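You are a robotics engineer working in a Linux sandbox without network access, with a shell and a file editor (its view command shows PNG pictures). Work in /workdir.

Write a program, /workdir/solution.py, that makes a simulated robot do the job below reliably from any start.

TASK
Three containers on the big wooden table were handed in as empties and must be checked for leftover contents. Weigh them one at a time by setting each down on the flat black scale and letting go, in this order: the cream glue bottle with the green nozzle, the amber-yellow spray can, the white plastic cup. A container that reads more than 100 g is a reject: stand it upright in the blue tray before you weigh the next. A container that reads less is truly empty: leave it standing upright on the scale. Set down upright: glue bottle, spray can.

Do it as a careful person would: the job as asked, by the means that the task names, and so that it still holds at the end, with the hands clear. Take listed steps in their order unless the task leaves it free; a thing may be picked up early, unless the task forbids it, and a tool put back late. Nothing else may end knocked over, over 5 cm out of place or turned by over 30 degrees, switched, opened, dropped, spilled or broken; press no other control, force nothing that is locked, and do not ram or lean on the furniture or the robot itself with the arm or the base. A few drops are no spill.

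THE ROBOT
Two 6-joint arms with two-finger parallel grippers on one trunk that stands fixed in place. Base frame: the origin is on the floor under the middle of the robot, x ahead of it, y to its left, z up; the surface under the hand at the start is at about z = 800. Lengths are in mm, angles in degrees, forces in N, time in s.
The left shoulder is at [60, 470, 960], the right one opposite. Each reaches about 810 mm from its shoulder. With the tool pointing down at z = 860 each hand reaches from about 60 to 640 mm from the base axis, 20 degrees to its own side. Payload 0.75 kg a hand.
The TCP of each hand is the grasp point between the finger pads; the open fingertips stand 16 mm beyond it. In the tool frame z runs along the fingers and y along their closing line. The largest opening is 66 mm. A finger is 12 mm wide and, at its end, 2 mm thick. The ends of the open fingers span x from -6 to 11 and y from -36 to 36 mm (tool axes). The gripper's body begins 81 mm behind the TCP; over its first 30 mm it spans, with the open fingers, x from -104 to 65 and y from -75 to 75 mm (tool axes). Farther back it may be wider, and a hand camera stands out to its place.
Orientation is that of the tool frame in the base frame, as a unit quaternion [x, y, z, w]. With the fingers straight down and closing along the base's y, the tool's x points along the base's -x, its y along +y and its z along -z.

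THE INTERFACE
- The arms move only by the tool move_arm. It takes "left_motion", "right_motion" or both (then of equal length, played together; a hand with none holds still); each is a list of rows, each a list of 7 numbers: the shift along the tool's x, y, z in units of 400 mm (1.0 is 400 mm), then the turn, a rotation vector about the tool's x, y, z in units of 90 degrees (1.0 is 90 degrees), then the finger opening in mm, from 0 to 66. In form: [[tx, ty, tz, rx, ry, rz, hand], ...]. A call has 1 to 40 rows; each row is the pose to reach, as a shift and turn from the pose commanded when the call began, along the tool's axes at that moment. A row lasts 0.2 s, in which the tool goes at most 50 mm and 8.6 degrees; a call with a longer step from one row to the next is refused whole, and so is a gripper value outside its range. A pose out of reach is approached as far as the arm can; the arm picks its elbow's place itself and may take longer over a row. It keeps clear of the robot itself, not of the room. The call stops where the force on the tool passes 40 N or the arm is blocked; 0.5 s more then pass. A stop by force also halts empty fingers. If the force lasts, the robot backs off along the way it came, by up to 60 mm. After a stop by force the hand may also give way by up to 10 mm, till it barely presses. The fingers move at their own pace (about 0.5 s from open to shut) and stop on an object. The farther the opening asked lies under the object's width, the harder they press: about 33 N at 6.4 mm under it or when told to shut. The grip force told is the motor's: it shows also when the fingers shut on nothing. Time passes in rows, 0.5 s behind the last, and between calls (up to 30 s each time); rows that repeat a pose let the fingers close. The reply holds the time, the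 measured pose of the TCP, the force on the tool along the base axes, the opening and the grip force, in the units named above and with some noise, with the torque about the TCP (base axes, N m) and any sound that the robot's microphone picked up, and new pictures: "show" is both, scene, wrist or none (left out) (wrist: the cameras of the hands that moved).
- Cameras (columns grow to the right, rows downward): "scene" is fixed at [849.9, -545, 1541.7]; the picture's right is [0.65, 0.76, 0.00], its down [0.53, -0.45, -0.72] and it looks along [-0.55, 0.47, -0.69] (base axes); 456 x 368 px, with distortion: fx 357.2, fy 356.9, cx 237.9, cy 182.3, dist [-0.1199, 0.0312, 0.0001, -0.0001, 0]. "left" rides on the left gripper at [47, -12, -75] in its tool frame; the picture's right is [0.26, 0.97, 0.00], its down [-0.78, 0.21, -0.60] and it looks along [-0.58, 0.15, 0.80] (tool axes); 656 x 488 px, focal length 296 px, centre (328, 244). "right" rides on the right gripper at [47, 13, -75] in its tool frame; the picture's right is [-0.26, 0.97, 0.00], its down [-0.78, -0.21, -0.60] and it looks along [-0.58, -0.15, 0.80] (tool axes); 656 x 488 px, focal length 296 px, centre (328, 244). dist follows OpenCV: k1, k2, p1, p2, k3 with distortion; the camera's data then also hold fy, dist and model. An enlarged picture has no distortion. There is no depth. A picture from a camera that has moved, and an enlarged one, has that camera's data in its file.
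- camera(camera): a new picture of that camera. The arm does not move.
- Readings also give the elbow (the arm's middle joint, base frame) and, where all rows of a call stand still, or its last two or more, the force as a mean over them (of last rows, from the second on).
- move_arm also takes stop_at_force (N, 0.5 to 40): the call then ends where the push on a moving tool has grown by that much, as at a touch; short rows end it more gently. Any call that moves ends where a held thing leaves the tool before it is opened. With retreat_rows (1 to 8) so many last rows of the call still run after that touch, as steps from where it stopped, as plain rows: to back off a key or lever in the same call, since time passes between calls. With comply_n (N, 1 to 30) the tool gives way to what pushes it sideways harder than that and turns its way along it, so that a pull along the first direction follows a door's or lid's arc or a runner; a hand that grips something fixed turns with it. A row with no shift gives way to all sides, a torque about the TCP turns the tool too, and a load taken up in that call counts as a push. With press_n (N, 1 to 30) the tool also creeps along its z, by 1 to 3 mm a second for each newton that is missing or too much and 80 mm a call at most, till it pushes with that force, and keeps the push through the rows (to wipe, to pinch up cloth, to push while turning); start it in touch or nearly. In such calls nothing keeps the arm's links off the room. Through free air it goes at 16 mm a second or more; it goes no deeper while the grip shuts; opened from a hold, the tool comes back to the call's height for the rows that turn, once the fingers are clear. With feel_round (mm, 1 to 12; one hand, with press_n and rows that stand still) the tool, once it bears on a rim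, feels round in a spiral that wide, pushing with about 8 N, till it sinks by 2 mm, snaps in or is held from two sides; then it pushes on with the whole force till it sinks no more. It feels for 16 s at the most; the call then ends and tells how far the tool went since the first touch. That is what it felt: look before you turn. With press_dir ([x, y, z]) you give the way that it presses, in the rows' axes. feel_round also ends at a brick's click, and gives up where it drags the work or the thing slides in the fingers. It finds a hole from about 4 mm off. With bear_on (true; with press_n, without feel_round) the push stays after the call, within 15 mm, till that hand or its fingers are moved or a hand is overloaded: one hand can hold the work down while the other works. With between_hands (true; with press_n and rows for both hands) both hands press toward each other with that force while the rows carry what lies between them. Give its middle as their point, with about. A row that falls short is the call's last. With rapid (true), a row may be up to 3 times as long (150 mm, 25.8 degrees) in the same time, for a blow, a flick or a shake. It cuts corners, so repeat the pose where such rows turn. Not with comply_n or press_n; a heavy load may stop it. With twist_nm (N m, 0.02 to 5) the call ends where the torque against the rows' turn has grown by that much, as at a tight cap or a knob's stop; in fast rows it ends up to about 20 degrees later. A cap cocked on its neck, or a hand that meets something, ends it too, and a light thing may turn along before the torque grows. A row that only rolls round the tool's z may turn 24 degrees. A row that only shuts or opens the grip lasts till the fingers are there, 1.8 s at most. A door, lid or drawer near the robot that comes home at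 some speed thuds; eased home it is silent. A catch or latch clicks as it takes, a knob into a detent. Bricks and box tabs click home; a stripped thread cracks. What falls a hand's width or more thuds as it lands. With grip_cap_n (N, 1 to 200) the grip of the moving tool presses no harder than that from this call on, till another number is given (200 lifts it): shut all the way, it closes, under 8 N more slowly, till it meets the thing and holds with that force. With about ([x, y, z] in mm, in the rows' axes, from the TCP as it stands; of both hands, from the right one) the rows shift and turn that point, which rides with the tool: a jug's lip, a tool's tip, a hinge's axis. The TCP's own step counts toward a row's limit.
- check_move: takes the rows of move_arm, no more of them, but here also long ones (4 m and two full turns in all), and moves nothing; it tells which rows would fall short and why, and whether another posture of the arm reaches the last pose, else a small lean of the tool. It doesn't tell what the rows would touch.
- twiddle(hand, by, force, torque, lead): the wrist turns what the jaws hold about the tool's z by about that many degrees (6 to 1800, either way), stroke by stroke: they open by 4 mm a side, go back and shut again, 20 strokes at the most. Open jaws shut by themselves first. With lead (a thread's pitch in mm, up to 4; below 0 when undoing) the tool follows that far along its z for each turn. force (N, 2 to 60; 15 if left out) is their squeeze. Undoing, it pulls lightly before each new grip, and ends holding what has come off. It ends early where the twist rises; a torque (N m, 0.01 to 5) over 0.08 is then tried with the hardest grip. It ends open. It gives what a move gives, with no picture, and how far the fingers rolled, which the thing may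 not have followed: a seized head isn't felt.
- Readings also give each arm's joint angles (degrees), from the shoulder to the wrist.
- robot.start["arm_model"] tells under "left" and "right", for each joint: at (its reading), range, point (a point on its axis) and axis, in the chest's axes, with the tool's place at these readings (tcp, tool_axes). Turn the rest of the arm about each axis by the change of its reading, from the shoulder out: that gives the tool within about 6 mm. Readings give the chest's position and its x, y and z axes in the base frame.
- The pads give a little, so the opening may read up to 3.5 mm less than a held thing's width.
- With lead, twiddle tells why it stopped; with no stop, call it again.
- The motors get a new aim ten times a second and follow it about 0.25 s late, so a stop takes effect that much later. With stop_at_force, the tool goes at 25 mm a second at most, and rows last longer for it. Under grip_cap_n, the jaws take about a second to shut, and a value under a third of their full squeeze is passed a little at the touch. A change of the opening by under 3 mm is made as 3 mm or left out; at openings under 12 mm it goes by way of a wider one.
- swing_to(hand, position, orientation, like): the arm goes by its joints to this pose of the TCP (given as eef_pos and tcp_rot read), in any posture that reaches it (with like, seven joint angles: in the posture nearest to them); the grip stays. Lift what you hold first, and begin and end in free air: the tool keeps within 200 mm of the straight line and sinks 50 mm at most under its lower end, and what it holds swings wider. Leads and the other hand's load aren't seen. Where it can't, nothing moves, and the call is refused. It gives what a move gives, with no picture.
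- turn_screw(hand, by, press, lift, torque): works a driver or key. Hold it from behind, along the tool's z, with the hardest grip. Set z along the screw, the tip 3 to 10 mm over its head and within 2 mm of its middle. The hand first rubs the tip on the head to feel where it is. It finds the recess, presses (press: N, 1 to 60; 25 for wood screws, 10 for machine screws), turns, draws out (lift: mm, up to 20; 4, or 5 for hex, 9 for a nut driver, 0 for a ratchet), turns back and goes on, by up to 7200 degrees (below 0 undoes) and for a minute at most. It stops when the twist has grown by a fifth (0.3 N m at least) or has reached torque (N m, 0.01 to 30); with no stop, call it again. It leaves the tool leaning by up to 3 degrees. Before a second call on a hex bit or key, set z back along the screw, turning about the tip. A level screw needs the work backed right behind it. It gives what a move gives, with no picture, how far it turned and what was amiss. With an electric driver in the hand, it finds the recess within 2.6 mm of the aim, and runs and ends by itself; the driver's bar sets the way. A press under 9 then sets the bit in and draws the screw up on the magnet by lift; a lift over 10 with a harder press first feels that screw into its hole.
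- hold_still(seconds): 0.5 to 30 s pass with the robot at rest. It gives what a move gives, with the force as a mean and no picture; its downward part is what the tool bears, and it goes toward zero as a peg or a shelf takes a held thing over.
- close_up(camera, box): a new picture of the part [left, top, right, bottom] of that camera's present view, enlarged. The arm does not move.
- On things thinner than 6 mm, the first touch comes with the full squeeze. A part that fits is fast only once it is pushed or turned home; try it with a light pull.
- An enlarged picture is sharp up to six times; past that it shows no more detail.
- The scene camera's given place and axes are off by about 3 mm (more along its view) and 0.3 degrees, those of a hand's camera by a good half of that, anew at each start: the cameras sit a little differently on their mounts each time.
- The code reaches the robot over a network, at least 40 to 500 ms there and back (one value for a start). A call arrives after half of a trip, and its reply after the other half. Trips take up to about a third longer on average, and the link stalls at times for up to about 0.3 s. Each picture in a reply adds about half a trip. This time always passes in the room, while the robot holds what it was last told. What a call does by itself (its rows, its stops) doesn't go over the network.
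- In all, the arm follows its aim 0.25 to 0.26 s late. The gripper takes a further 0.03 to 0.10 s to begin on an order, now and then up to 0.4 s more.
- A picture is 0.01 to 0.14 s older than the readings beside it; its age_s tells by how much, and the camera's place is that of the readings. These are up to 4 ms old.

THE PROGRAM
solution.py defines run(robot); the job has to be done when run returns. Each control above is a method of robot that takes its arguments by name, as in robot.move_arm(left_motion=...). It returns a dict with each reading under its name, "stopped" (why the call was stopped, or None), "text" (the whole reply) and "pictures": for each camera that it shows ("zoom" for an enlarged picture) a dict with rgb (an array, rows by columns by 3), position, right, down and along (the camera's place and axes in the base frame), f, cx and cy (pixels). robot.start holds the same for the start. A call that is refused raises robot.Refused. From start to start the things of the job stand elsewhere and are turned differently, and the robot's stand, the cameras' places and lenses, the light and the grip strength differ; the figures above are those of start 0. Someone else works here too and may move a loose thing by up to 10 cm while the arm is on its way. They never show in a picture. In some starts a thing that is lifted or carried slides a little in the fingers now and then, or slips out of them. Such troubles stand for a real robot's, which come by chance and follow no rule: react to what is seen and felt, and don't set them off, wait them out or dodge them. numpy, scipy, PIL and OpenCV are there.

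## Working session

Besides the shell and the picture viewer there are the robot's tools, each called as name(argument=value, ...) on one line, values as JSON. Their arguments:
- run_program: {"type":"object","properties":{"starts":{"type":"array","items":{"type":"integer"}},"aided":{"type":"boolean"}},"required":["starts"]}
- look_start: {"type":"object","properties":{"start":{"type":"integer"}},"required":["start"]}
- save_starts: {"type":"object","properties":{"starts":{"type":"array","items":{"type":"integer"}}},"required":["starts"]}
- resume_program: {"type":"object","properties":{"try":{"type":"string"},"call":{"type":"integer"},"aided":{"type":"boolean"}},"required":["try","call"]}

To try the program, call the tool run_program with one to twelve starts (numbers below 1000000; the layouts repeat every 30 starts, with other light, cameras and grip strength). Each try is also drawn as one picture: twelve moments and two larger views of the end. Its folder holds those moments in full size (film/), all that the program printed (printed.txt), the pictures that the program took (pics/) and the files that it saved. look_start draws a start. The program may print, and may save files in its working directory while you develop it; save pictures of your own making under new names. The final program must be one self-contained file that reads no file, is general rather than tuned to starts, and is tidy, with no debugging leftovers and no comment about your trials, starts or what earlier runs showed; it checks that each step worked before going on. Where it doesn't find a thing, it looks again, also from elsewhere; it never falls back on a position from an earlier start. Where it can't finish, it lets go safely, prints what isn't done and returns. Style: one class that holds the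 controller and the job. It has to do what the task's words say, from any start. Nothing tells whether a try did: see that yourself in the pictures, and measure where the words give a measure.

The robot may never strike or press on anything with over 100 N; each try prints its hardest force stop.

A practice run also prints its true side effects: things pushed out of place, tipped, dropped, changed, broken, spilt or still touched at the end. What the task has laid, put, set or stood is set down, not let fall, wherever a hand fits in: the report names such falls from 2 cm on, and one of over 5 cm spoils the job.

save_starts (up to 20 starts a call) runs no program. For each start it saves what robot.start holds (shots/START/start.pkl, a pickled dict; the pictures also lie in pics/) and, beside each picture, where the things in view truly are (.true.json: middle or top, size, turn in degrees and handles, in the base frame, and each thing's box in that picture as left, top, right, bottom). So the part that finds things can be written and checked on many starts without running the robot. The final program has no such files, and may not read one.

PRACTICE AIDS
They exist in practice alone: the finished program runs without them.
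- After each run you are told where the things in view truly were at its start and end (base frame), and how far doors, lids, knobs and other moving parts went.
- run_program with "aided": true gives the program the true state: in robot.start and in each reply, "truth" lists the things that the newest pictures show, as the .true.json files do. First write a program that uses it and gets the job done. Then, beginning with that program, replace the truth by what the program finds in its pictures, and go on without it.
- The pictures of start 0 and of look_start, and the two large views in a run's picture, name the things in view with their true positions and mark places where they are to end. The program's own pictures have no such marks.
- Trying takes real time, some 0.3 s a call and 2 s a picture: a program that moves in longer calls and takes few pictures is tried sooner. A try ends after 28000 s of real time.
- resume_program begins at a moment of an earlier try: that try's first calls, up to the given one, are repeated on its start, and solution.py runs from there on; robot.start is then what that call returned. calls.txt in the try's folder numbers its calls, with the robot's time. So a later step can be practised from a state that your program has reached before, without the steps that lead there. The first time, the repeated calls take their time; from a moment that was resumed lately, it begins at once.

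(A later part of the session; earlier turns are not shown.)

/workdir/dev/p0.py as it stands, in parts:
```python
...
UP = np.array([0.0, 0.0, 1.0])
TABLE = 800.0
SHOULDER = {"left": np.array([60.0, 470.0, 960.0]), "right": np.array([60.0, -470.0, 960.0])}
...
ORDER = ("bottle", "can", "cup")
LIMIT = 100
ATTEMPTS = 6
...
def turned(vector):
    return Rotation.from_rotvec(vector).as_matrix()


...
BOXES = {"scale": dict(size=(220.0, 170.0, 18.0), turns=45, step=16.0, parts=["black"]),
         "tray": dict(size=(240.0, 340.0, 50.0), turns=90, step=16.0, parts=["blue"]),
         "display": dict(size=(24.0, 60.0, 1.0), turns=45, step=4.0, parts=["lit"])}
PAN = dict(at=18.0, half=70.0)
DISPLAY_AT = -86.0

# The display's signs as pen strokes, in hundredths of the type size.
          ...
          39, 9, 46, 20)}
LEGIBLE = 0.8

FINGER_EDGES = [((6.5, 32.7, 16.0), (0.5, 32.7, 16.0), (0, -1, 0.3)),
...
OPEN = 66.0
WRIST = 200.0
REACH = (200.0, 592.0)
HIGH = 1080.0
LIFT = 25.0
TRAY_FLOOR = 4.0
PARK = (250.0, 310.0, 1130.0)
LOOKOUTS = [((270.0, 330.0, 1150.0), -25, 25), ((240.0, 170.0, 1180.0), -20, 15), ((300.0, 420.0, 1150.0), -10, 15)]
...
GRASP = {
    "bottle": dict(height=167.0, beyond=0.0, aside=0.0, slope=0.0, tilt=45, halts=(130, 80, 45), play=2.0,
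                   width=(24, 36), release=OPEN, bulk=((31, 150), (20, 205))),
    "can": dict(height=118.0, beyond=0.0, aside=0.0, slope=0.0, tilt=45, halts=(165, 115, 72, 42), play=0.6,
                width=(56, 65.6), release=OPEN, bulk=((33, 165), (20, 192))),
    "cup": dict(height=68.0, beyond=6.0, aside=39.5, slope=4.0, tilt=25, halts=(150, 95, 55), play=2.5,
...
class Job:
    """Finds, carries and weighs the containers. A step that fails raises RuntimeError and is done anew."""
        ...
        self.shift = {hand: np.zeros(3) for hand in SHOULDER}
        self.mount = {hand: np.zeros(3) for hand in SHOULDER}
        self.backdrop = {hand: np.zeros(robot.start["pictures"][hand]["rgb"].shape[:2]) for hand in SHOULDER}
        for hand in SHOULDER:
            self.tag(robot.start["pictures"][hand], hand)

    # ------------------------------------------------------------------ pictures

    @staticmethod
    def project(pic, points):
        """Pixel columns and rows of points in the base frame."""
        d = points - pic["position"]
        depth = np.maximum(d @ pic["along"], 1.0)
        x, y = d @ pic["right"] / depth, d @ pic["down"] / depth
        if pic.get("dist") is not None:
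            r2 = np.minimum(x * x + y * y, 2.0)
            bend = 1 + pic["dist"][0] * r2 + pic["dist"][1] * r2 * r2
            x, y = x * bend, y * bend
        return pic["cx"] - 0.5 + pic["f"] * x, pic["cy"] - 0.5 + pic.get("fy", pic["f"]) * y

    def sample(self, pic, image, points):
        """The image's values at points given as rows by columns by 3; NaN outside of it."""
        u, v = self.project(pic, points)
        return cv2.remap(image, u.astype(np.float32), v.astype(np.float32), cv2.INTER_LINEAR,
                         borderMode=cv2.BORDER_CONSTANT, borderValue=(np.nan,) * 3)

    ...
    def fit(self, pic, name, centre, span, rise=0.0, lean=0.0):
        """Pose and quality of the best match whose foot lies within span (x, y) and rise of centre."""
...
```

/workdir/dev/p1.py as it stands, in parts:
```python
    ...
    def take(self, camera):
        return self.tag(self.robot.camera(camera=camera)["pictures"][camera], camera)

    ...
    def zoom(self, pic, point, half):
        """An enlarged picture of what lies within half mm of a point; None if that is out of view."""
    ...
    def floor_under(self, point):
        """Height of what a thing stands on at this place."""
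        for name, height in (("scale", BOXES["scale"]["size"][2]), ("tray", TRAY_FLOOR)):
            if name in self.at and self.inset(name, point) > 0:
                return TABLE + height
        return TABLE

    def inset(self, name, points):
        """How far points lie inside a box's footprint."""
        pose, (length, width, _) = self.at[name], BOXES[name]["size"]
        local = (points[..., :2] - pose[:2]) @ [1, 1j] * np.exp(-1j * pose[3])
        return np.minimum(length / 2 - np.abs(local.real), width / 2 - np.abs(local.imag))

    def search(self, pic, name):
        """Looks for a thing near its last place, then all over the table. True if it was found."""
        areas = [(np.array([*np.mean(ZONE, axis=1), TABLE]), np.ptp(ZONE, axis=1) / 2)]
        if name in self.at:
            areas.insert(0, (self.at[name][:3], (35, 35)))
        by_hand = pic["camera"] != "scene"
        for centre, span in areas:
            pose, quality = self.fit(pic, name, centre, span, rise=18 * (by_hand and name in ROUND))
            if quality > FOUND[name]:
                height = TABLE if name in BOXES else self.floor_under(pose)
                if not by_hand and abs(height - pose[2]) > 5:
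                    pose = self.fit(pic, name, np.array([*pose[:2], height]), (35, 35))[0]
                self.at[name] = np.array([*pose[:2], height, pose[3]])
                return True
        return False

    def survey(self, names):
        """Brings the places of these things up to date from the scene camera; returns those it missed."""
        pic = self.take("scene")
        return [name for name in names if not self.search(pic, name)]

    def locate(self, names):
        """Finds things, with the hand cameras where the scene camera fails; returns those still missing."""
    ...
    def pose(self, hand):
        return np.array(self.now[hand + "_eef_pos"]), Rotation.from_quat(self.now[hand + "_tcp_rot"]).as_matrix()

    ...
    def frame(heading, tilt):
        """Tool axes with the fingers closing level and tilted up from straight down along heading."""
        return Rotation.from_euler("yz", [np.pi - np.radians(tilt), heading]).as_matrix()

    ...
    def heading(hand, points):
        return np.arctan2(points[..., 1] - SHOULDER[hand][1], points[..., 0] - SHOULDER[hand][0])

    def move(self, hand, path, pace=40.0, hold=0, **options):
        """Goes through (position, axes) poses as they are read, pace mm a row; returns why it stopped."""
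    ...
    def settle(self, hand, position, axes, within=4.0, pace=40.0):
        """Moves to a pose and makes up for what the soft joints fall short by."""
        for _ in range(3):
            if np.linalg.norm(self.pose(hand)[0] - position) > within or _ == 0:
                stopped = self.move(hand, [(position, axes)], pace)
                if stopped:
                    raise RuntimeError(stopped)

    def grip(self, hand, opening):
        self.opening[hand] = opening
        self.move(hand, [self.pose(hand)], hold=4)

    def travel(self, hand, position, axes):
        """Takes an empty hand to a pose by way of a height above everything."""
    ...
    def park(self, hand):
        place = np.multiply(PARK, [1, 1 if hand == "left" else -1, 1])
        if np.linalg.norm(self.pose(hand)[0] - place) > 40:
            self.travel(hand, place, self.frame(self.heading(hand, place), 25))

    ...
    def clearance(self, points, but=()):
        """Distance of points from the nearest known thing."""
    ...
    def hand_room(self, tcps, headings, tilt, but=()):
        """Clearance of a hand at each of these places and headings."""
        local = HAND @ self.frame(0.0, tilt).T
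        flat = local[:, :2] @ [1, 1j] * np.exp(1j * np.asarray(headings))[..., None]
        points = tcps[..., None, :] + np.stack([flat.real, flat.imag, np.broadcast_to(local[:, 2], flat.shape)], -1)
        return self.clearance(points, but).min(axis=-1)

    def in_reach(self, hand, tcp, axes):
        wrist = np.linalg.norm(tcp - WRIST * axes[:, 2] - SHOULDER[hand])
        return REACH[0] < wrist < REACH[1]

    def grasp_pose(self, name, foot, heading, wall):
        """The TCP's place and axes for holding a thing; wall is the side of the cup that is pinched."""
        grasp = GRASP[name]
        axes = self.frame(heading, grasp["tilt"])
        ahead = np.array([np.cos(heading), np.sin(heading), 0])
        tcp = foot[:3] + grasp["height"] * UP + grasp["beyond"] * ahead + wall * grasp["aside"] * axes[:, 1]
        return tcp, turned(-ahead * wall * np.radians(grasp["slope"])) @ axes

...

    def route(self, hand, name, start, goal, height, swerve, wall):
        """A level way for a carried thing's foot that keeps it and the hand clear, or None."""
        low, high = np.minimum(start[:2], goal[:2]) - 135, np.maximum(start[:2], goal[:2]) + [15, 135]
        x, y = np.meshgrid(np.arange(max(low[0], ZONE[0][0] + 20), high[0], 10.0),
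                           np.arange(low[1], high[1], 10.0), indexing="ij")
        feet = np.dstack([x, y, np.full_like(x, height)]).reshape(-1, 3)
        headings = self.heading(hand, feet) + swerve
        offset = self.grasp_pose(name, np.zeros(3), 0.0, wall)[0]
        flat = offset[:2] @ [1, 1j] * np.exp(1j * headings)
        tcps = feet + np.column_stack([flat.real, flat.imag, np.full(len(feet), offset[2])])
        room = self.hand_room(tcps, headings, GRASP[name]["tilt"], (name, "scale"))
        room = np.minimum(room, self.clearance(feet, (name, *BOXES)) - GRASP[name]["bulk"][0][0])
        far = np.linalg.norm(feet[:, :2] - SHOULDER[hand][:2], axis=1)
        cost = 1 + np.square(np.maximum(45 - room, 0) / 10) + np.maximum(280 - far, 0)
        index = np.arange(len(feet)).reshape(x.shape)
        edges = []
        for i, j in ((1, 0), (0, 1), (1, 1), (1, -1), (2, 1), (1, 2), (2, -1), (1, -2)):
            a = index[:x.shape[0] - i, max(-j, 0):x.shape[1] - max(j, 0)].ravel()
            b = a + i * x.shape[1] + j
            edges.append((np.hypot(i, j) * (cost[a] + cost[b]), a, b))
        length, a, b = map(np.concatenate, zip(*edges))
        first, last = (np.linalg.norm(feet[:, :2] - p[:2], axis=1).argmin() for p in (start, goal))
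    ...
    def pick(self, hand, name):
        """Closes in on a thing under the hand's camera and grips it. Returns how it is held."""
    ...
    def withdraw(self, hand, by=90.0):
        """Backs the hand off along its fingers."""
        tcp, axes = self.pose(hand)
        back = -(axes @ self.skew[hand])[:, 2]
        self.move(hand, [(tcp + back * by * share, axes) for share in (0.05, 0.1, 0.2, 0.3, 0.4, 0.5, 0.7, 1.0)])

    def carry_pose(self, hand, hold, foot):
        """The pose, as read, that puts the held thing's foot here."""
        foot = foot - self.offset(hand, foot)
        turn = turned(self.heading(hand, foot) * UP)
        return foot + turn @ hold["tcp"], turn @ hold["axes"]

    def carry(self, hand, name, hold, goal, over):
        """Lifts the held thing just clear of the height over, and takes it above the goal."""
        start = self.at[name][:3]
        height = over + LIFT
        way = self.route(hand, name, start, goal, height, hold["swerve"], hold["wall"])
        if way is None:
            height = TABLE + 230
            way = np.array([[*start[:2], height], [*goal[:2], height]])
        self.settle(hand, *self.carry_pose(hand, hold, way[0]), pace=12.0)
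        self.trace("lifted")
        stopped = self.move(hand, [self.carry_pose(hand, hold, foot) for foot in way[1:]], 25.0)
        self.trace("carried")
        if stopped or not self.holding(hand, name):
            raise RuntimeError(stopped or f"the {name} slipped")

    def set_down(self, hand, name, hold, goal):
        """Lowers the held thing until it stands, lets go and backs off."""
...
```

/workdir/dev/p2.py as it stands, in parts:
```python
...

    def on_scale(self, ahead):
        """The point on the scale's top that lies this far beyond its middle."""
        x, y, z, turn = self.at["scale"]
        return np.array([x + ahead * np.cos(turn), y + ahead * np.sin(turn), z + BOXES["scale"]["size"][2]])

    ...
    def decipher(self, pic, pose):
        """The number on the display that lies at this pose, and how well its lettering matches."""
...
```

View /workdir/m.png

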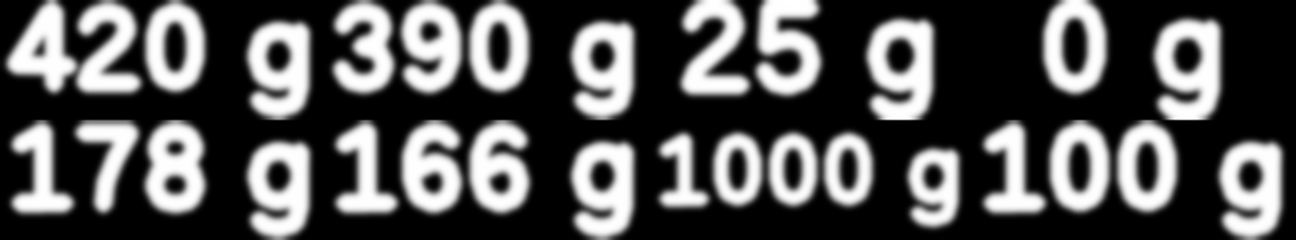

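```bash
cd /workdir && python - <<'E'
s=open('dev/p0.py').read()
s=s.replace('''PAN = dict(at=18.0, half=70.0)
DISPLAY_AT = -86.0
''','''DISPLAY_AT = (-86.0, 0.0, 18.0)

# Where containers are stood: the middle and half size of the scale's pan and of the tray's floor.
BEDS = {"scale": dict(at=(18.0, 0.0, 18.0), half=(73.0, 70.0)), "tray": dict(at=(0.0, 0.0, 4.0), half=(117.0, 167.0))}
''').replace("LEGIBLE = 0.8\n","LEGIBLE = 0.83\n").replace("TRAY_FLOOR = 4.0\n","")
open('dev/p0.py','w').write(s)

s=open('dev/p1.py').read()
s=s.replace('''        for name, height in (("scale", BOXES["scale"]["size"][2]), ("tray", TRAY_FLOOR)):
            if name in self.at and self.inset(name, point) > 0:
                return TABLE + height
        return TABLE
''','''        for box, bed in BEDS.items():
            if box in self.at and self.inset(box, point) > 0:
                return TABLE + bed["at"][2]
        return TABLE

    def on_box(self, box, local):
        """Points given in a box's own axes, in the base frame."""
        return self.at[box][:3] + local @ turned(self.at[box][3] * UP).T
''')
s=s.replace("areas.insert(0, (self.at[name][:3], (35, 35)))","areas.insert(0, (self.at[name][:3], (130, 130)))")
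a=s.index("    def in_reach"); b=s.index("    def grasp_pose")
s=s[:a]+'''    @staticmethod
    def stretch(hand, name, feet):
        """Distance of the wrist from the shoulder when the hand holds a thing that stands here."""
        grasp = GRASP[name]
        tilt = np.radians(grasp["tilt"])
        far = np.linalg.norm(feet[..., :2] - SHOULDER[hand][:2], axis=-1) + grasp["beyond"]
        return np.hypot(far - WRIST * np.sin(tilt),
                        feet[..., 2] + grasp["height"] + WRIST * np.cos(tilt) - SHOULDER[hand][2])

'''+s[b:]
s=s.replace('''    def route(self''','''    def room_at(self, hand, name, hold, feet):
        """Clearance of a held thing and of the hand from the other containers, at each of these places."""
        headings = self.heading(hand, feet) + hold["swerve"]
        offset = self.grasp_pose(name, np.zeros(3), 0.0, hold["wall"])[0]
        flat = offset[:2] @ [1, 1j] * np.exp(1j * headings)
        tcps = feet + np.column_stack([flat.real, flat.imag, np.full(len(feet), offset[2])])
        return np.minimum(self.hand_room(tcps, headings, GRASP[name]["tilt"], (name, "scale")),
                          self.clearance(feet, (name, *BOXES)) - GRASP[name]["bulk"][0][0])

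    def spot(self, hand, name, hold, box):
        """A place on the pan or in the tray: off the edges, clear of the others, and leaving room for more."""
        half = np.array(BEDS[box]["half"])
        local = np.stack(np.meshgrid(*(np.linspace(15 - h, h - 15, 31) for h in half), [0]), axis=-1).reshape(-1, 3)
        feet = self.on_box(box, local + BEDS[box]["at"])
        margin = (half - np.abs(local[:, :2])).min(axis=1) - GRASP[name]["bulk"][0][0]
        room = self.room_at(hand, name, hold, feet)
        strain = np.maximum(self.stretch(hand, name, feet) - REACH, 0)
        score = np.minimum(margin, 50) + np.minimum(room, 50) / 2 + 3 * np.minimum(room, 15) - 2 * strain
        return feet[np.argmax(score - 3 * self.heading(hand, feet))]

    def route(self''')
s=s.replace("def route(self, hand, name, start, goal, height, swerve, wall):","def route(self, hand, name, hold, start, goal, height):")
a=s.index("        headings = self.heading(hand, feet) + swerve"); b=s.index("        far = np.linalg.norm(feet[:, :2] - SHOULDER[hand][:2], axis=1)\n        cost")
s=s[:a]+"        room = self.room_at(hand, name, hold, feet)\n"+s[b:]
s=s.replace('self.route(hand, name, start, goal, height, hold["swerve"], hold["wall"])','self.route(hand, name, hold, start, goal, height)')
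open('dev/p1.py','w').write(s)
s=open('dev/p0.py').read().replace("REACH = (200.0, 592.0)","REACH = 585.0")
open('dev/p0.py','w').write(s)

s=open('dev/p2.py').read()
a=s.index("    def on_scale"); b=s.index("    @staticmethod\n    def lettering")
s=s[:a]+s[b:]
s+='''
    def read_display(self, camera):
        """The grams that this camera sees on the display, or None if it can't make them out."""
        display = self.on_box("scale", DISPLAY_AT)
        span = 35 if camera == "scene" else 70
        pic = self.zoom(self.take(camera), display, span + 35)
        if pic is None:
            return None
        grams, likeness = self.decipher(pic, self.fit(pic, "display", display, (span, span),
                                                      rise=8 * (camera != "scene"))[0])
        self.trace("read", camera, grams, round(float(likeness), 2))
        return grams if likeness > LEGIBLE else None

    def read_scale(self):
        """The steady reading; the hands' cameras step in where glare or a container hides it from afar."""
        for camera, tilt in (("scene", 0), ("left", 15), ("right", 25), ("left", 30), ("right", 5), ("left", 0)):
            if camera != "scene":
                display = self.on_box("scale", DISPLAY_AT)
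                axes = self.frame(self.heading(camera, display), tilt)
                self.travel(camera, display - axes @ [-40, 0, 335], axes)
            first = self.read_display(camera)
            second = None if first is None else self.read_display(camera)
            if camera != "scene":
                self.park(camera)
            if second is not None and abs(first - second) <= 2:
                return second
        raise RuntimeError("the display can't be read")

    # ------------------------------------------------------------------ the job

    def bring(self, name, box):
        """Stands a container on the scale or in the tray."""
        for _ in range(ATTEMPTS):
            self.survey(["scale", "tray", *ORDER])
            places = np.array([self.at[name][:3], self.on_box(box, BEDS[box]["at"])])
            hand = min(SHOULDER, key=lambda arm: self.stretch(arm, name, places).max())
            self.hand = hand
            try:
                self.park("left" if hand == "right" else "right")
                hold = self.pick(hand, name)
                goal = self.spot(hand, name, hold, box)
                self.carry(hand, name, hold, goal, TABLE + BOXES[box]["size"][2])
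                self.set_down(hand, name, hold, goal)
                self.park(hand)
                return
            except (RuntimeError, self.robot.Refused) as trouble:
                print(f"{name}: {trouble}")
                self.trace("trouble")
                self.take(hand), self.take("scene")
                self.grip(hand, OPEN)
                self.withdraw(hand)
                self.take(hand)
                self.park(hand)
        raise RuntimeError(f"the {name} did not get to the {box}")

    def work(self):
        missing = self.locate(["scale", "tray", *ORDER])
        if missing:
            return print("not found", missing)
        load = 0
        for name in ORDER:
            self.bring(name, "scale")
            grams = self.read_scale() - load
            print(f"{name}: {grams} g")
            if grams > LIMIT:
                self.bring(name, "tray")
            else:
                load += grams
'''
open('dev/p2.py','w').write(s)
E
cat > dev/e4.py <<'E'

    def trace(self,tag,*a):
        np.set_printoptions(precision=1,suppress=True,linewidth=200)
        h=getattr(self,'hand','left'); n=self.now
        f=open('log.txt','a')
        if tag=='sight':
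            a=(a[0],a[1],a[2],a[3],Rotation.from_matrix(self.skew[h]).as_rotvec(degrees=True))
            print(f"{n['clock']:.0f} sight",*a,np.array(n[h+'_joint angles'])[4:].round(),file=f)
        elif tag=='read': print(f"{n['clock']:.0f}",tag,*a,file=f)
        else: print(f"{n['clock']:.0f}",tag,*a,np.array(n[h+'_eef_pos']),np.array(n[h+'_ft_force']),n[h+'_gripper_width'],n[h+'_finger_force'],(n['stopped'] or '')[:(25 if tag=='down' else 300)],file=f)
        f.close()
        if tag in('lifted','carried'): self.robot.camera(camera=h)

def run(robot):
    Job(robot).work()
E
cat > mk.sh <<'E'
cd /workdir; cat dev/p0.py dev/p1.py dev/p2.py dev/e4.py > solution.py; python -c "import solution"
E
sh mk.sh
```

```text
(no output)
```

run_program(starts=[1,2,3,4])

```text
start 1: the program ran to its end; ended at 184 s after 133 calls; force stops 0; side effects: none; picture: runs/007_start1/film.png
truly, at the start (base frame, mm): glue bottle middle [327.0, 249.0, 902.0], turned 80.0 degrees; parts scale pan top [418.0, 75.0, 818.0], turned -90.0 degrees; picking tray top [350.0, -250.0, 804.0], turned -90.0 degrees; lacquer spray can middle [444.0, 272.0, 888.0], turned -37.0 degrees; mixing cup middle [248.0, 10.0, 840.0], turned -90.0 degrees; lacquer spray can nozzle middle [444.0, 272.0, 985.0], slid to -0.0 (shut 0.0, open 5.0); parts scale tare button middle [314.0, 20.0, 819.0], slid to -0.0 (shut 0.0, open 2.0); picking tray middle [350.0, -250.0, 825.0], turned -90.0 degrees; parts scale middle [400.0, 75.0, 809.0], turned -90.0 degrees; poplar keystone middle [550.0, -150.0, 815.0], turned -85.0 degrees; walnut test board middle [680.0, -160.0, 811.0], turned -87.0 degrees; rough poplar panel middle [570.0, -360.0, 809.0], turned -88.0 degrees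; sander battery pack middle [734.0, -177.0, 880.0], turned 10.0 degrees
truly, at the end (base frame, mm): glue bottle middle [378.0, -329.0, 906.0], turned 37.0 degrees; picking tray top [350.0, -250.0, 804.0], turned -90.0 degrees; lacquer spray can middle [321.0, -163.0, 892.0], turned -64.0 degrees; mixing cup middle [420.0, 72.0, 858.0], turned -70.0 degrees; lacquer spray can nozzle middle [321.0, -163.0, 989.0], slid to -0.0 (shut 0.0, open 5.0); picking tray middle [350.0, -250.0, 825.0], turned -90.0 degrees; parts scale middle [400.0, 75.0, 809.0], turned -90.0 degrees; parts scale tare button middle [314.0, 20.0, 819.0], slid to -0.0 (shut 0.0, open 2.0)
truly, parts that move: lacquer spray can nozzle slides from 0 (shut) to 5 (open) mm: -0 at the start, -0 to -0 on the way, -0 at the end; parts scale tare button slides from 0 (shut) to 2 (open) mm: -0 at the start, -0 to -0 on the way, -0 at the end; doweled stile left dowel slides from 0 (shut) to 14 (open) mm: 0 at the start, 0 to 0 on the way, 0 at the end; cordless driver direction switch slides from 0 (shut) to 12 (open) mm: 0 at the start, 0 to 0 on the way, 0 at the end
bottle: 420 g
can: 390 g
cup: 25 g

start 2: the program ran to its end; ended at 175 s after 135 calls; force stops 0; side effects: none; picture: runs/007_start2/film.png
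truly, at the start (base frame, mm): glue bottle middle [338.0, 130.0, 902.0], turned -168.0 degrees; parts scale pan top [468.0, -25.0, 818.0], turned -90.0 degrees; picking tray top [354.0, -395.0, 804.0], turned 83.0 degrees; lacquer spray can middle [380.0, 243.0, 888.0], turned -132.0 degrees; mixing cup middle [298.0, -90.0, 840.0], turned -90.0 degrees; lacquer spray can nozzle middle [380.0, 243.0, 985.0], slid to -0.0 (shut 0.0, open 5.0); parts scale tare button middle [364.0, -80.0, 819.0], slid to -0.0 (shut 0.0, open 2.0); picking tray middle [354.0, -395.0, 825.0], turned 83.0 degrees; parts scale middle [450.0, -25.0, 809.0], turned -90.0 degrees; poplar keystone middle [600.0, -250.0, 815.0], turned -85.0 degrees; rough poplar panel middle [620.0, -460.0, 809.0], turned -88.0 degrees; walnut test board middle [730.0, -260.0, 811.0], turned -87.0 degrees
truly, at the end (base frame, mm): glue bottle middle [375.0, -489.0, 906.0], turned 144.0 degrees; parts scale pan top [468.0, -25.0, 818.0], turned -90.0 degrees; picking tray top [354.0, -395.0, 804.0], turned 83.0 degrees; lacquer spray can middle [329.0, -352.0, 892.0], turned -156.0 degrees; mixing cup middle [463.0, -24.0, 858.0], turned -102.0 degrees; lacquer spray can nozzle middle [329.0, -352.0, 989.0], slid to -0.0 (shut 0.0, open 5.0); picking tray middle [354.0, -395.0, 825.0], turned 83.0 degrees; parts scale tare button middle [364.0, -80.0, 819.0], slid to -0.0 (shut 0.0, open 2.0)
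truly, parts that move: lacquer spray can nozzle slides from 0 (shut) to 5 (open) mm: -0 at the start, -0 to -0 on the way, -0 at the end; parts scale tare button slides from 0 (shut) to 2 (open) mm: -0 at the start, -0 to -0 on the way, -0 at the end; doweled stile left dowel slides from 0 (shut) to 14 (open) mm: 0 at the start, 0 to 0 on the way, 0 at the end; cordless driver switch slides from 0 (shut) to 12 (open) mm: 0 at the start, 0 to 0 on the way, 0 at the end; cordless driver direction switch slides from 0 (shut) to 12 (open) mm: 0 at the start, 0 to 0 on the way, 0 at the end
bottle: 420 g
can: 390 g
cup: 25 g

start 3: the program ran to its end; ended at 183 s after 134 calls; force stops 0; side effects: none; picture: runs/007_start3/film.png
truly, at the start (base frame, mm): glue bottle middle [382.0, 161.0, 902.0], turned -20.0 degrees; parts scale pan top [468.0, -25.0, 818.0], turned -90.0 degrees; picking tray top [376.0, -372.0, 804.0], turned -88.0 degrees; lacquer spray can middle [510.0, 175.0, 888.0], turned 153.0 degrees; mixing cup middle [298.0, -90.0, 840.0], turned -90.0 degrees; picking tray middle [376.0, -372.0, 825.0], turned -88.0 degrees; lacquer spray can nozzle middle [510.0, 175.0, 985.0], slid to -0.0 (shut 0.0, open 5.0); parts scale tare button middle [364.0, -80.0, 819.0], slid to -0.0 (shut 0.0, open 2.0); parts scale middle [450.0, -25.0, 809.0], turned -90.0 degrees; poplar keystone middle [600.0, -250.0, 815.0], turned -85.0 degrees; rough poplar panel middle [620.0, -460.0, 809.0], turned -88.0 degrees; walnut test board middle [730.0, -260.0, 811.0], turned -87.0 degrees; sander battery pack middle [784.0, -277.0, 880.0], turned 10.0 degrees
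truly, at the end (base frame, mm): glue bottle middle [341.0, -464.0, 906.0], turned -73.0 degrees; parts scale pan top [468.0, -25.0, 818.0], turned -90.0 degrees; picking tray top [376.0, -372.0, 804.0], turned -88.0 degrees; lacquer spray can middle [341.0, -294.0, 892.0], turned 121.0 degrees; mixing cup middle [468.0, -25.0, 858.0], turned -105.0 degrees; lacquer spray can nozzle middle [341.0, -294.0, 989.0], slid to -0.0 (shut 0.0, open 5.0); picking tray middle [376.0, -372.0, 825.0], turned -88.0 degrees; parts scale tare button middle [364.0, -80.0, 819.0], slid to -0.0 (shut 0.0, open 2.0)
truly, parts that move: lacquer spray can nozzle slides from 0 (shut) to 5 (open) mm: -0 at the start, -0 to -0 on the way, -0 at the end; parts scale tare button slides from 0 (shut) to 2 (open) mm: -0 at the start, -0 to -0 on the way, -0 at the end; doweled stile left dowel slides from 0 (shut) to 14 (open) mm: 0 at the start, 0 to 0 on the way, 0 at the end; cordless driver switch slides from 0 (shut) to 12 (open) mm: 0 at the start, 0 to 0 on the way, 0 at the end; cordless driver direction switch slides from 0 (shut) to 12 (open) mm: 0 at the start, 0 to 0 on the way, 0 at the end
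bottle: 420 g
can: 390 g
cup: 25 g

start 4: the program ran to its end; ended at 170 s after 127 calls; force stops 0; side effects: none; picture: runs/007_start4/film.png
truly, at the start (base frame, mm): glue bottle middle [316.0, 259.0, 902.0], turned 11.0 degrees; parts scale pan top [468.0, -25.0, 818.0], turned -90.0 degrees; picking tray top [387.0, -465.0, 804.0], turned -84.0 degrees; lacquer spray can middle [496.0, 275.0, 888.0], turned 20.0 degrees; mixing cup middle [298.0, -90.0, 840.0], turned -90.0 degrees; parts scale middle [450.0, -25.0, 809.0], turned -90.0 degrees; parts scale tare button middle [364.0, -80.0, 819.0], slid to -0.0 (shut 0.0, open 2.0); lacquer spray can nozzle middle [496.0, 275.0, 985.0], slid to -0.0 (shut 0.0, open 5.0); picking tray middle [387.0, -465.0, 825.0], turned -84.0 degrees; poplar keystone middle [600.0, -250.0, 815.0], turned -85.0 degrees; rough poplar panel middle [620.0, -460.0, 809.0], turned -88.0 degrees
truly, at the end (base frame, mm): glue bottle middle [356.0, -551.0, 906.0], turned -63.0 degrees; picking tray top [387.0, -465.0, 804.0], turned -84.0 degrees; lacquer spray can middle [347.0, -396.0, 892.0], turned -19.0 degrees; mixing cup middle [466.0, -30.0, 858.0], turned -105.0 degrees; lacquer spray can nozzle middle [347.0, -396.0, 989.0], slid to -0.0 (shut 0.0, open 5.0); picking tray middle [387.0, -465.0, 825.0], turned -84.0 degrees; parts scale tare button middle [364.0, -80.0, 819.0], slid to -0.0 (shut 0.0, open 2.0)
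truly, parts that move: parts scale tare button slides from 0 (shut) to 2 (open) mm: -0 at the start, -0 to -0 on the way, -0 at the end; lacquer spray can nozzle slides from 0 (shut) to 5 (open) mm: -0 at the start, -0 to -0 on the way, -0 at the end; cordless driver direction switch slides from 0 (shut) to 12 (open) mm: 0 at the start, 0 to 0 on the way, 0 at the end; cordless driver switch slides from 0 (shut) to 12 (open) mm: 0 at the start, 0 to 0 on the way, 0 at the end; cordless driver bit turns from 0 (shut) to 360 (open) degrees: 0 at the start, 0 to 0 on the way, 0 at the end; doweled stile right dowel slides from 0 (shut) to 14 (open) mm: 0 at the start, 0 to 0 on the way, 0 at the end
bottle: 420 g
can: 390 g
cup: 25 g
```

```bash
cd /workdir; grep -hE " (in|grip|down|read) " runs/007_start[23]/log.txt | cut -c1-120; grep -h sight runs/007_start3/log.txt | cut -c1-130
```

```text
16 in [-1.   5.2 -0. ] [348.6 133.5 962. ] [-7.7 10.1  0. ] 66.0 0.0 
18 grip [351.8 131.7 964.8] [0.8 3.9 2.1] 29.6 19.4 
28 down [ 1.2 -1.2  8.6] [480.2 -24.4 991.4] [-4.1  5.1 -4.2] 27.7 20.7 stopped in row 3 (left ha
35 read scene 420 0.93
35 read scene 420 0.93
45 in [-1.   0.2 -0.8] [475.6 -23.6 979.9] [-11.9 -12.7  -0.8] 66.0 0.0 
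47 grip [477.1 -22.4 982.2] [-11.7 -11.6   0.7] 31.7 19.9 
64 down [ 0.7  0.4 12.7] [ 385.4 -487.2  980.9] [ 2.3  0.3 -4.9] 27.2 20.0 stopped in row 4 (right h
84 in [-0.6  0.3  0.1] [386.  248.5 916.1] [-10.    7.9   1.3] 65.8 0.1 
86 grip [387.7 247.9 916.1] [-6.   5.5  0.3] 64.1 20.6 
96 down [ 2.1 -5.4 10.4] [476.5 -23.8 944.5] [ 3.5 -3.  -1.7] 64.1 21.2 stopped in row 5 (left ha
104 read scene 390 0.89
104 read scene 390 0.89
125 in [-2.2 -0.1  1.5] [478.3 -30.8 937.4] [-11.4 -12.2   0.9] 66.0 0.1 
126 grip [479.4 -30.  937.6] [-11.9 -12.4  -0.6] 64.0 21.1 
139 down [ 1.5  2.5 -1.7] [ 338.3 -350.8  921.9] [ 4.4  1.6 -6.8] 64.0 20.7 stopped in row 9 (right h
156 in [-7.2 -1.8 -3.3] [265.6 -70.9 863.7] [ -5.5 -11.8   2.6] 66.0 0.1 
158 grip [267.1 -69.6 864. ] [-4.  -7.8  2. ] 4.7 20.3 
166 down [-0.1  0.2 11.6] [434.    3.3 893.6] [-5.8 -6.9 -3. ] 4.6 20.6 stopped in row 4 (right h
174 read scene 25 0.91
174 read scene 25 0.91
15 in [ 0.7 -0.4  0.9] [390.3 161.6 964.3] [-11.1   7.3   0.3] 65.9 0.1 
17 grip [392.9 159.9 967.1] [-7.2  6.3 -0.5] 27.7 32.9 
26 down [ 2.  -2.3 14.4] [482.7 -32.8 999.5] [-2.   2.5 -2.3] 27.7 32.4 stopped in row 4 (left ha
33 read scene 427 0.47
36 read left 420 0.91
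36 read left 420 0.91
50 in [-0.   2.5 -0.9] [481.6 -32.5 982.2] [-13.5 -12.3  -0.9] 65.9 0.1 
52 grip [483.1 -30.  985.1] [-7.6 -6.7 -1. ] 28.4 31.5 
68 down [ 1.7  0.7 -0.9] [ 354.2 -466.7  970.2] [ 0.7  1.1 -4. ] 28.1 31.0 stopped in row 8 (right h
92 in [0.1 0.1 1.5] [515.3 179.5 921. ] [-13.1   7.5   2.3] 65.9 0.9 
94 grip [515.9 179.1 920.2] [-6.7  3.   4. ] 64.8 32.1 
104 down [-0.8 -2.9 12.1] [471.7 -26.9 950.3] [ 1.2 -1.7 -1.7] 64.8 32.4 stopped in row 4 (left ha
112 read scene 2137 0.16
115 read left 390 0.9
115 read left 390 0.9
133 in [-2.   1.6  0.7] [474.3 -37.9 938.3] [-11.5 -11.6   0.8] 65.9 0.1 
135 grip [475.2 -36.6 937.9] [-10.8 -10.4  -0.2] 63.7 32.6 
147 down [ 2.7  2.2 -1. ] [ 343.1 -297.6  922.9] [ 1.9  2.8 -6.4] 63.7 33.0 stopped in row 8 (right h
164 in [-7.3  0.  -2.3] [264.7 -75.8 863.4] [ -6.  -11.5   3.4] 65.9 0.0 
166 grip [265.5 -74.5 863. ] [ -6.  -10.4   1.8] 3.2 33.3 
175 down [ 0.8  1.8 13. ] [439.2  -2.8 894. ] [ 0.1  1.8 -1.9] 2.9 32.8 stopped in row 4 (right h
182 read scene 25 0.94
182 read scene 25 0.94
9 sight left bottle [ -4.1   6.1 148.7] [392.1 154.1 790.7] [0. 0. 0.] [ 1. 35. -0.]
11 sight left bottle [-2.3  4.5 78.4] [391.  160.3 794.2] [-1.4  0.4 -0.1] [ 1. 24. -2.]
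13 sight left bottle [ 0.9  0.2 41.8] [390.2 161.2 796.2] [-1.5  0.2  0. ] [ 5. 18. -6.]
44 sight right bottle [ -3.1  -2.1 148.8] [481.5 -26.4 811. ] [ 0. -0. -0.] [ 0. 38. -0.]
46 sight right bottle [-8.4 -5.9 73.7] [482.4 -30.2 814.6] [ 1.2 -0.3 -0.1] [ 0. 32. -1.]
48 sight right bottle [ 1.6  1.8 42.5] [479.4 -31.3 815.9] [ 0.7  0.  -1.8] [ 2. 32. -2.]
79 sight left can [  0.6   3.2 171.6] [529.2 173.2 798.9] [-2.1 -5.6  0.8] [ 4. 28. -4.]
81 sight left can [ -1.3  -2.8 106.5] [519.9 173.5 799.8] [-0.6 -5.4  1.9] [ 6. 29. -6.]
82 sight left can [ 2.  -0.9 71. ] [517.  176.8 798.4] [-0.9 -4.4  1.8] [ 4. 26. -2.]
84 sight left can [-0.4  0.8 37.7] [516.3 178.3 802.4] [-1.4 -4.5  1. ] [ 2. 22. -0.]
86 sight left can [-0.   0.8 37. ] [516.3 178.2 802.4] [-1.3 -4.3  0.8] [ 2. 21. -0.]
87 sight left can [ 0.4  1.3 37.6] [516.8 178.  801.9] [-1.3 -4.1  0.6] [ 2. 21. -0.]
88 sight left can [ 1.7  1.1 37. ] [516.3 178.4 802. ] [-1.3 -3.9  0.5] [ 2. 21. -1.]
90 sight left can [ 2.4  0.4 36.7] [516.2 179.1 801.9] [-1.5 -3.7  0.2] [ 2. 21. -1.]
123 sight right can [ -2.9   5.2 169.4] [479.5 -27.1 819.5] [-0.2 -3.3 -0.9] [ 2. 32.  0.]
125 sight right can [ -3.   -1.6 105.4] [475.5 -33.6 820.7] [ 0.4 -2.5 -0.7] [ 1. 32.  0.]
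127 sight right can [-0.2 -2.6 70.9] [474.4 -35.4 820.2] [ 0.6 -1.8 -0.6] [ 1. 29.  0.]
129 sight right can [-0.4 -2.2 40.9] [474.6 -35.9 821.4] [ 0.9 -1.7 -0.4] [ 1. 25. -1.]
130 sight right can [ 0.7  0.6 40.4] [474.4 -35.4 821.2] [ 0.8 -1.7 -0.7] [ 2. 25. -2.]
157 sight right cup [ 10.4   4.5 153.1] [296.6 -92.4 802.7] [ 0.6 -0.8 -0.6] [-9. 55. 14.]
159 sight right cup [ 3.9 -3.9 96. ] [296.9 -96.6 801. ] [1.5 0.  1.3] [-10.  44.  16.]
161 sight right cup [ 1.   0.1 54.2] [297.5 -97.1 800.6] [ 2.  -0.1  2.8] [-10.  35.  13.]
```

View /workdir/runs/007_start3/film.png

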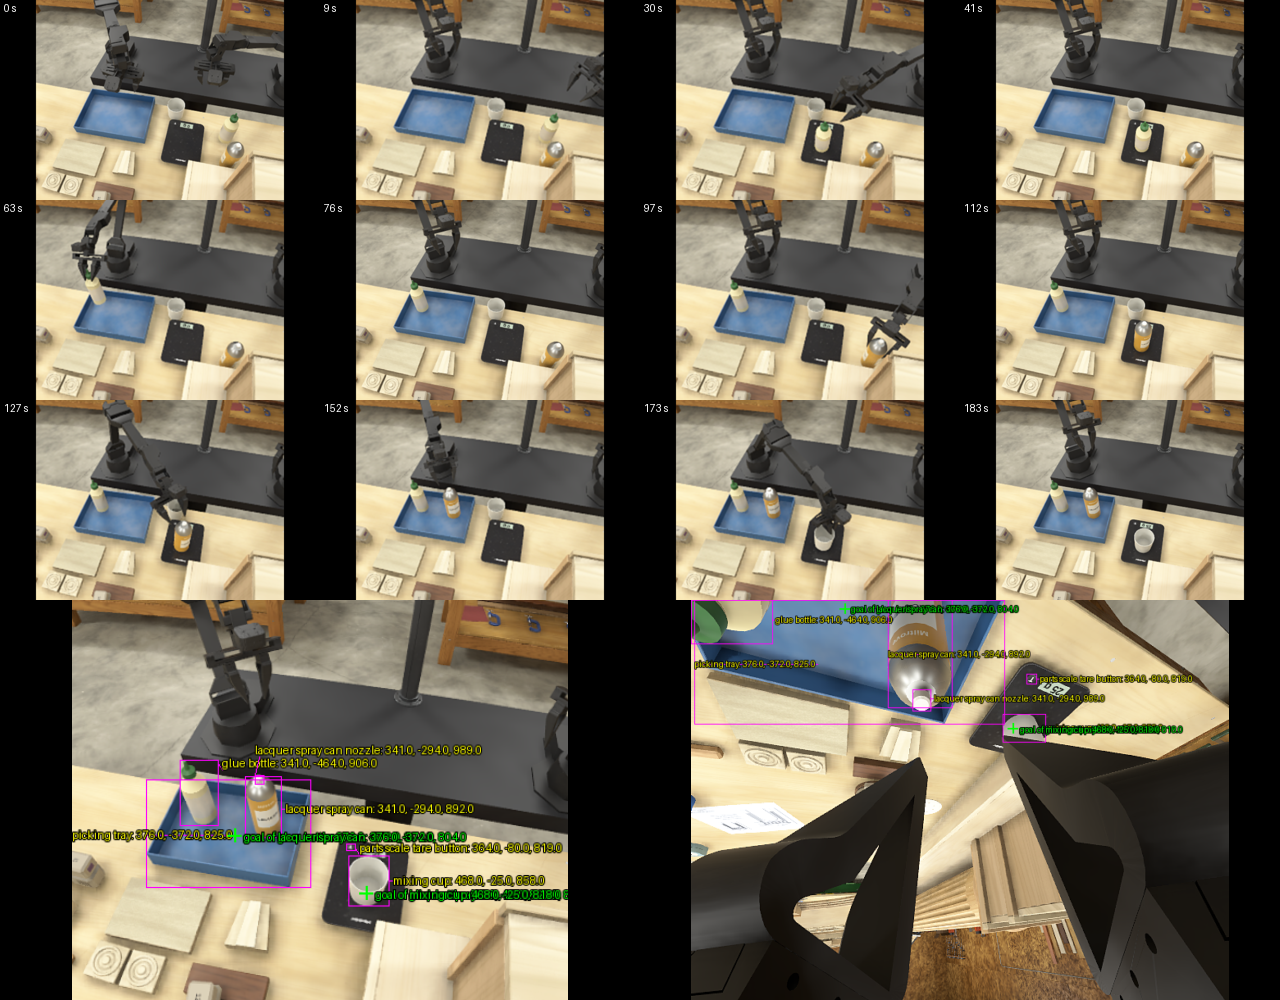

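```bash
cd /workdir && cat > dev/e5.py <<'E'

    def truth(self,name):
        r=self.robot.camera(camera='scene')
        tr=r.get('truth')
        if isinstance(tr,dict): tr=tr.get('scene',tr); tr=tr.get('things',tr) if isinstance(tr,dict) else tr
        key={'bottle':'glue bottle','can':'lacquer spray can','cup':'mixing cup'}[name]
        for t in tr or []:
            if t['name']==key: return t['centre'],t.get('tilt'),t.get('foot_top_z')

    def set_down(self, hand, name, hold, goal):
        self.settle(hand, *self.carry_pose(hand, hold, goal + 15 * UP), pace=12.0)
        z0=self.carry_pose(hand, hold, goal)[0]
        self.trace("above",name,self.pose(hand)[0]-z0,self.truth(name))
        tcp, axes = self.pose(hand)
        for k in range(2):
            self.move(hand, [self.pose(hand)], hold=9, press_n=4.0, press_dir=list(-self.aim[hand][2]))
            print(self.now['text'][:300],file=open('text.txt','a'))
            self.trace("press", self.pose(hand)[0] - z0,self.truth(name))
        self.grip(hand, GRASP[name]["release"])
        self.trace("open", self.pose(hand)[0] - z0,self.truth(name))
        self.withdraw(hand)
        self.trace("away",self.truth(name))
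        self.at[name] = np.array([*goal, 0.0])
E
cat dev/p0.py dev/p1.py dev/p2.py dev/e5.py dev/e4.py > solution.py
```

```text
(no output)
```

run_program(starts=[2,3], aided=true)

```text
start 2: the program ran to its end; ended at 225 s after 184 calls; force stops 0; side effects: none; picture: runs/008_start2/film.png
truly, at the start (base frame, mm): glue bottle middle [338.0, 130.0, 902.0], turned -168.0 degrees; parts scale pan top [468.0, -25.0, 818.0], turned -90.0 degrees; picking tray top [354.0, -395.0, 804.0], turned 83.0 degrees; lacquer spray can middle [380.0, 243.0, 888.0], turned -132.0 degrees; mixing cup middle [298.0, -90.0, 840.0], turned -90.0 degrees; lacquer spray can nozzle middle [380.0, 243.0, 985.0], slid to -0.0 (shut 0.0, open 5.0); parts scale tare button middle [364.0, -80.0, 819.0], slid to -0.0 (shut 0.0, open 2.0); picking tray middle [354.0, -395.0, 825.0], turned 83.0 degrees; parts scale middle [450.0, -25.0, 809.0], turned -90.0 degrees; poplar keystone middle [600.0, -250.0, 815.0], turned -85.0 degrees; rough poplar panel middle [620.0, -460.0, 809.0], turned -88.0 degrees; walnut test board middle [730.0, -260.0, 811.0], turned -87.0 degrees
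truly, at the end (base frame, mm): glue bottle middle [378.0, -484.0, 906.0], turned 142.0 degrees; parts scale pan top [468.0, -25.0, 818.0], turned -90.0 degrees; picking tray top [354.0, -395.0, 804.0], turned 83.0 degrees; lacquer spray can middle [328.0, -350.0, 892.0], turned -157.0 degrees; mixing cup middle [461.0, -16.0, 858.0], turned -80.0 degrees; lacquer spray can nozzle middle [328.0, -350.0, 989.0], slid to -0.0 (shut 0.0, open 5.0); picking tray middle [354.0, -395.0, 825.0], turned 83.0 degrees; parts scale tare button middle [364.0, -80.0, 819.0], slid to -0.0 (shut 0.0, open 2.0)
truly, parts that move: lacquer spray can nozzle slides from 0 (shut) to 5 (open) mm: -0 at the start, -0 to -0 on the way, -0 at the end; parts scale tare button slides from 0 (shut) to 2 (open) mm: -0 at the start, -0 to -0 on the way, -0 at the end; doweled stile left dowel slides from 0 (shut) to 14 (open) mm: 0 at the start, 0 to 0 on the way, 0 at the end; cordless driver switch slides from 0 (shut) to 12 (open) mm: 0 at the start, 0 to 0 on the way, 0 at the end; cordless driver direction switch slides from 0 (shut) to 12 (open) mm: 0 at the start, 0 to 0 on the way, 0 at the end
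bottle: 420 g
can: 390 g
can: stopped in row 18 (right hand): the held thing left the tool; the commanded pose is now the measured one
cup: 25 g

start 3: the program ran to its end; ended at 217 s after 164 calls; force stops 0; side effects: none; picture: runs/008_start3/film.png
truly, at the start (base frame, mm): glue bottle middle [382.0, 161.0, 902.0], turned -20.0 degrees; parts scale pan top [468.0, -25.0, 818.0], turned -90.0 degrees; picking tray top [376.0, -372.0, 804.0], turned -88.0 degrees; lacquer spray can middle [510.0, 175.0, 888.0], turned 153.0 degrees; mixing cup middle [298.0, -90.0, 840.0], turned -90.0 degrees; picking tray middle [376.0, -372.0, 825.0], turned -88.0 degrees; lacquer spray can nozzle middle [510.0, 175.0, 985.0], slid to -0.0 (shut 0.0, open 5.0); parts scale tare button middle [364.0, -80.0, 819.0], slid to -0.0 (shut 0.0, open 2.0); parts scale middle [450.0, -25.0, 809.0], turned -90.0 degrees; poplar keystone middle [600.0, -250.0, 815.0], turned -85.0 degrees; rough poplar panel middle [620.0, -460.0, 809.0], turned -88.0 degrees; walnut test board middle [730.0, -260.0, 811.0], turned -87.0 degrees; sander battery pack middle [784.0, -277.0, 880.0], turned 10.0 degrees
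truly, at the end (base frame, mm): glue bottle middle [411.0, -461.0, 906.0], turned -67.0 degrees; parts scale pan top [468.0, -25.0, 818.0], turned -90.0 degrees; picking tray top [376.0, -372.0, 804.0], turned -88.0 degrees; lacquer spray can middle [347.0, -337.0, 892.0], turned 113.0 degrees; mixing cup middle [464.0, -29.0, 858.0], turned -104.0 degrees; lacquer spray can nozzle middle [347.0, -337.0, 989.0], slid to -0.0 (shut 0.0, open 5.0); picking tray middle [376.0, -372.0, 825.0], turned -88.0 degrees; parts scale tare button middle [364.0, -80.0, 819.0], slid to -0.0 (shut 0.0, open 2.0)
truly, parts that move: lacquer spray can nozzle slides from 0 (shut) to 5 (open) mm: -0 at the start, -0 to -0 on the way, -0 at the end; parts scale tare button slides from 0 (shut) to 2 (open) mm: -0 at the start, -0 to -0 on the way, -0 at the end; doweled stile left dowel slides from 0 (shut) to 14 (open) mm: 0 at the start, 0 to 0 on the way, 0 at the end; cordless driver direction switch slides from 0 (shut) to 12 (open) mm: 0 at the start, 0 to 0 on the way, 0 at the end; cordless driver switch slides from 0 (shut) to 12 (open) mm: 0 at the start, 0 to 0 on the way, 0 at the end
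bottle: 420 g
can: 390 g
cup: 25 g
```

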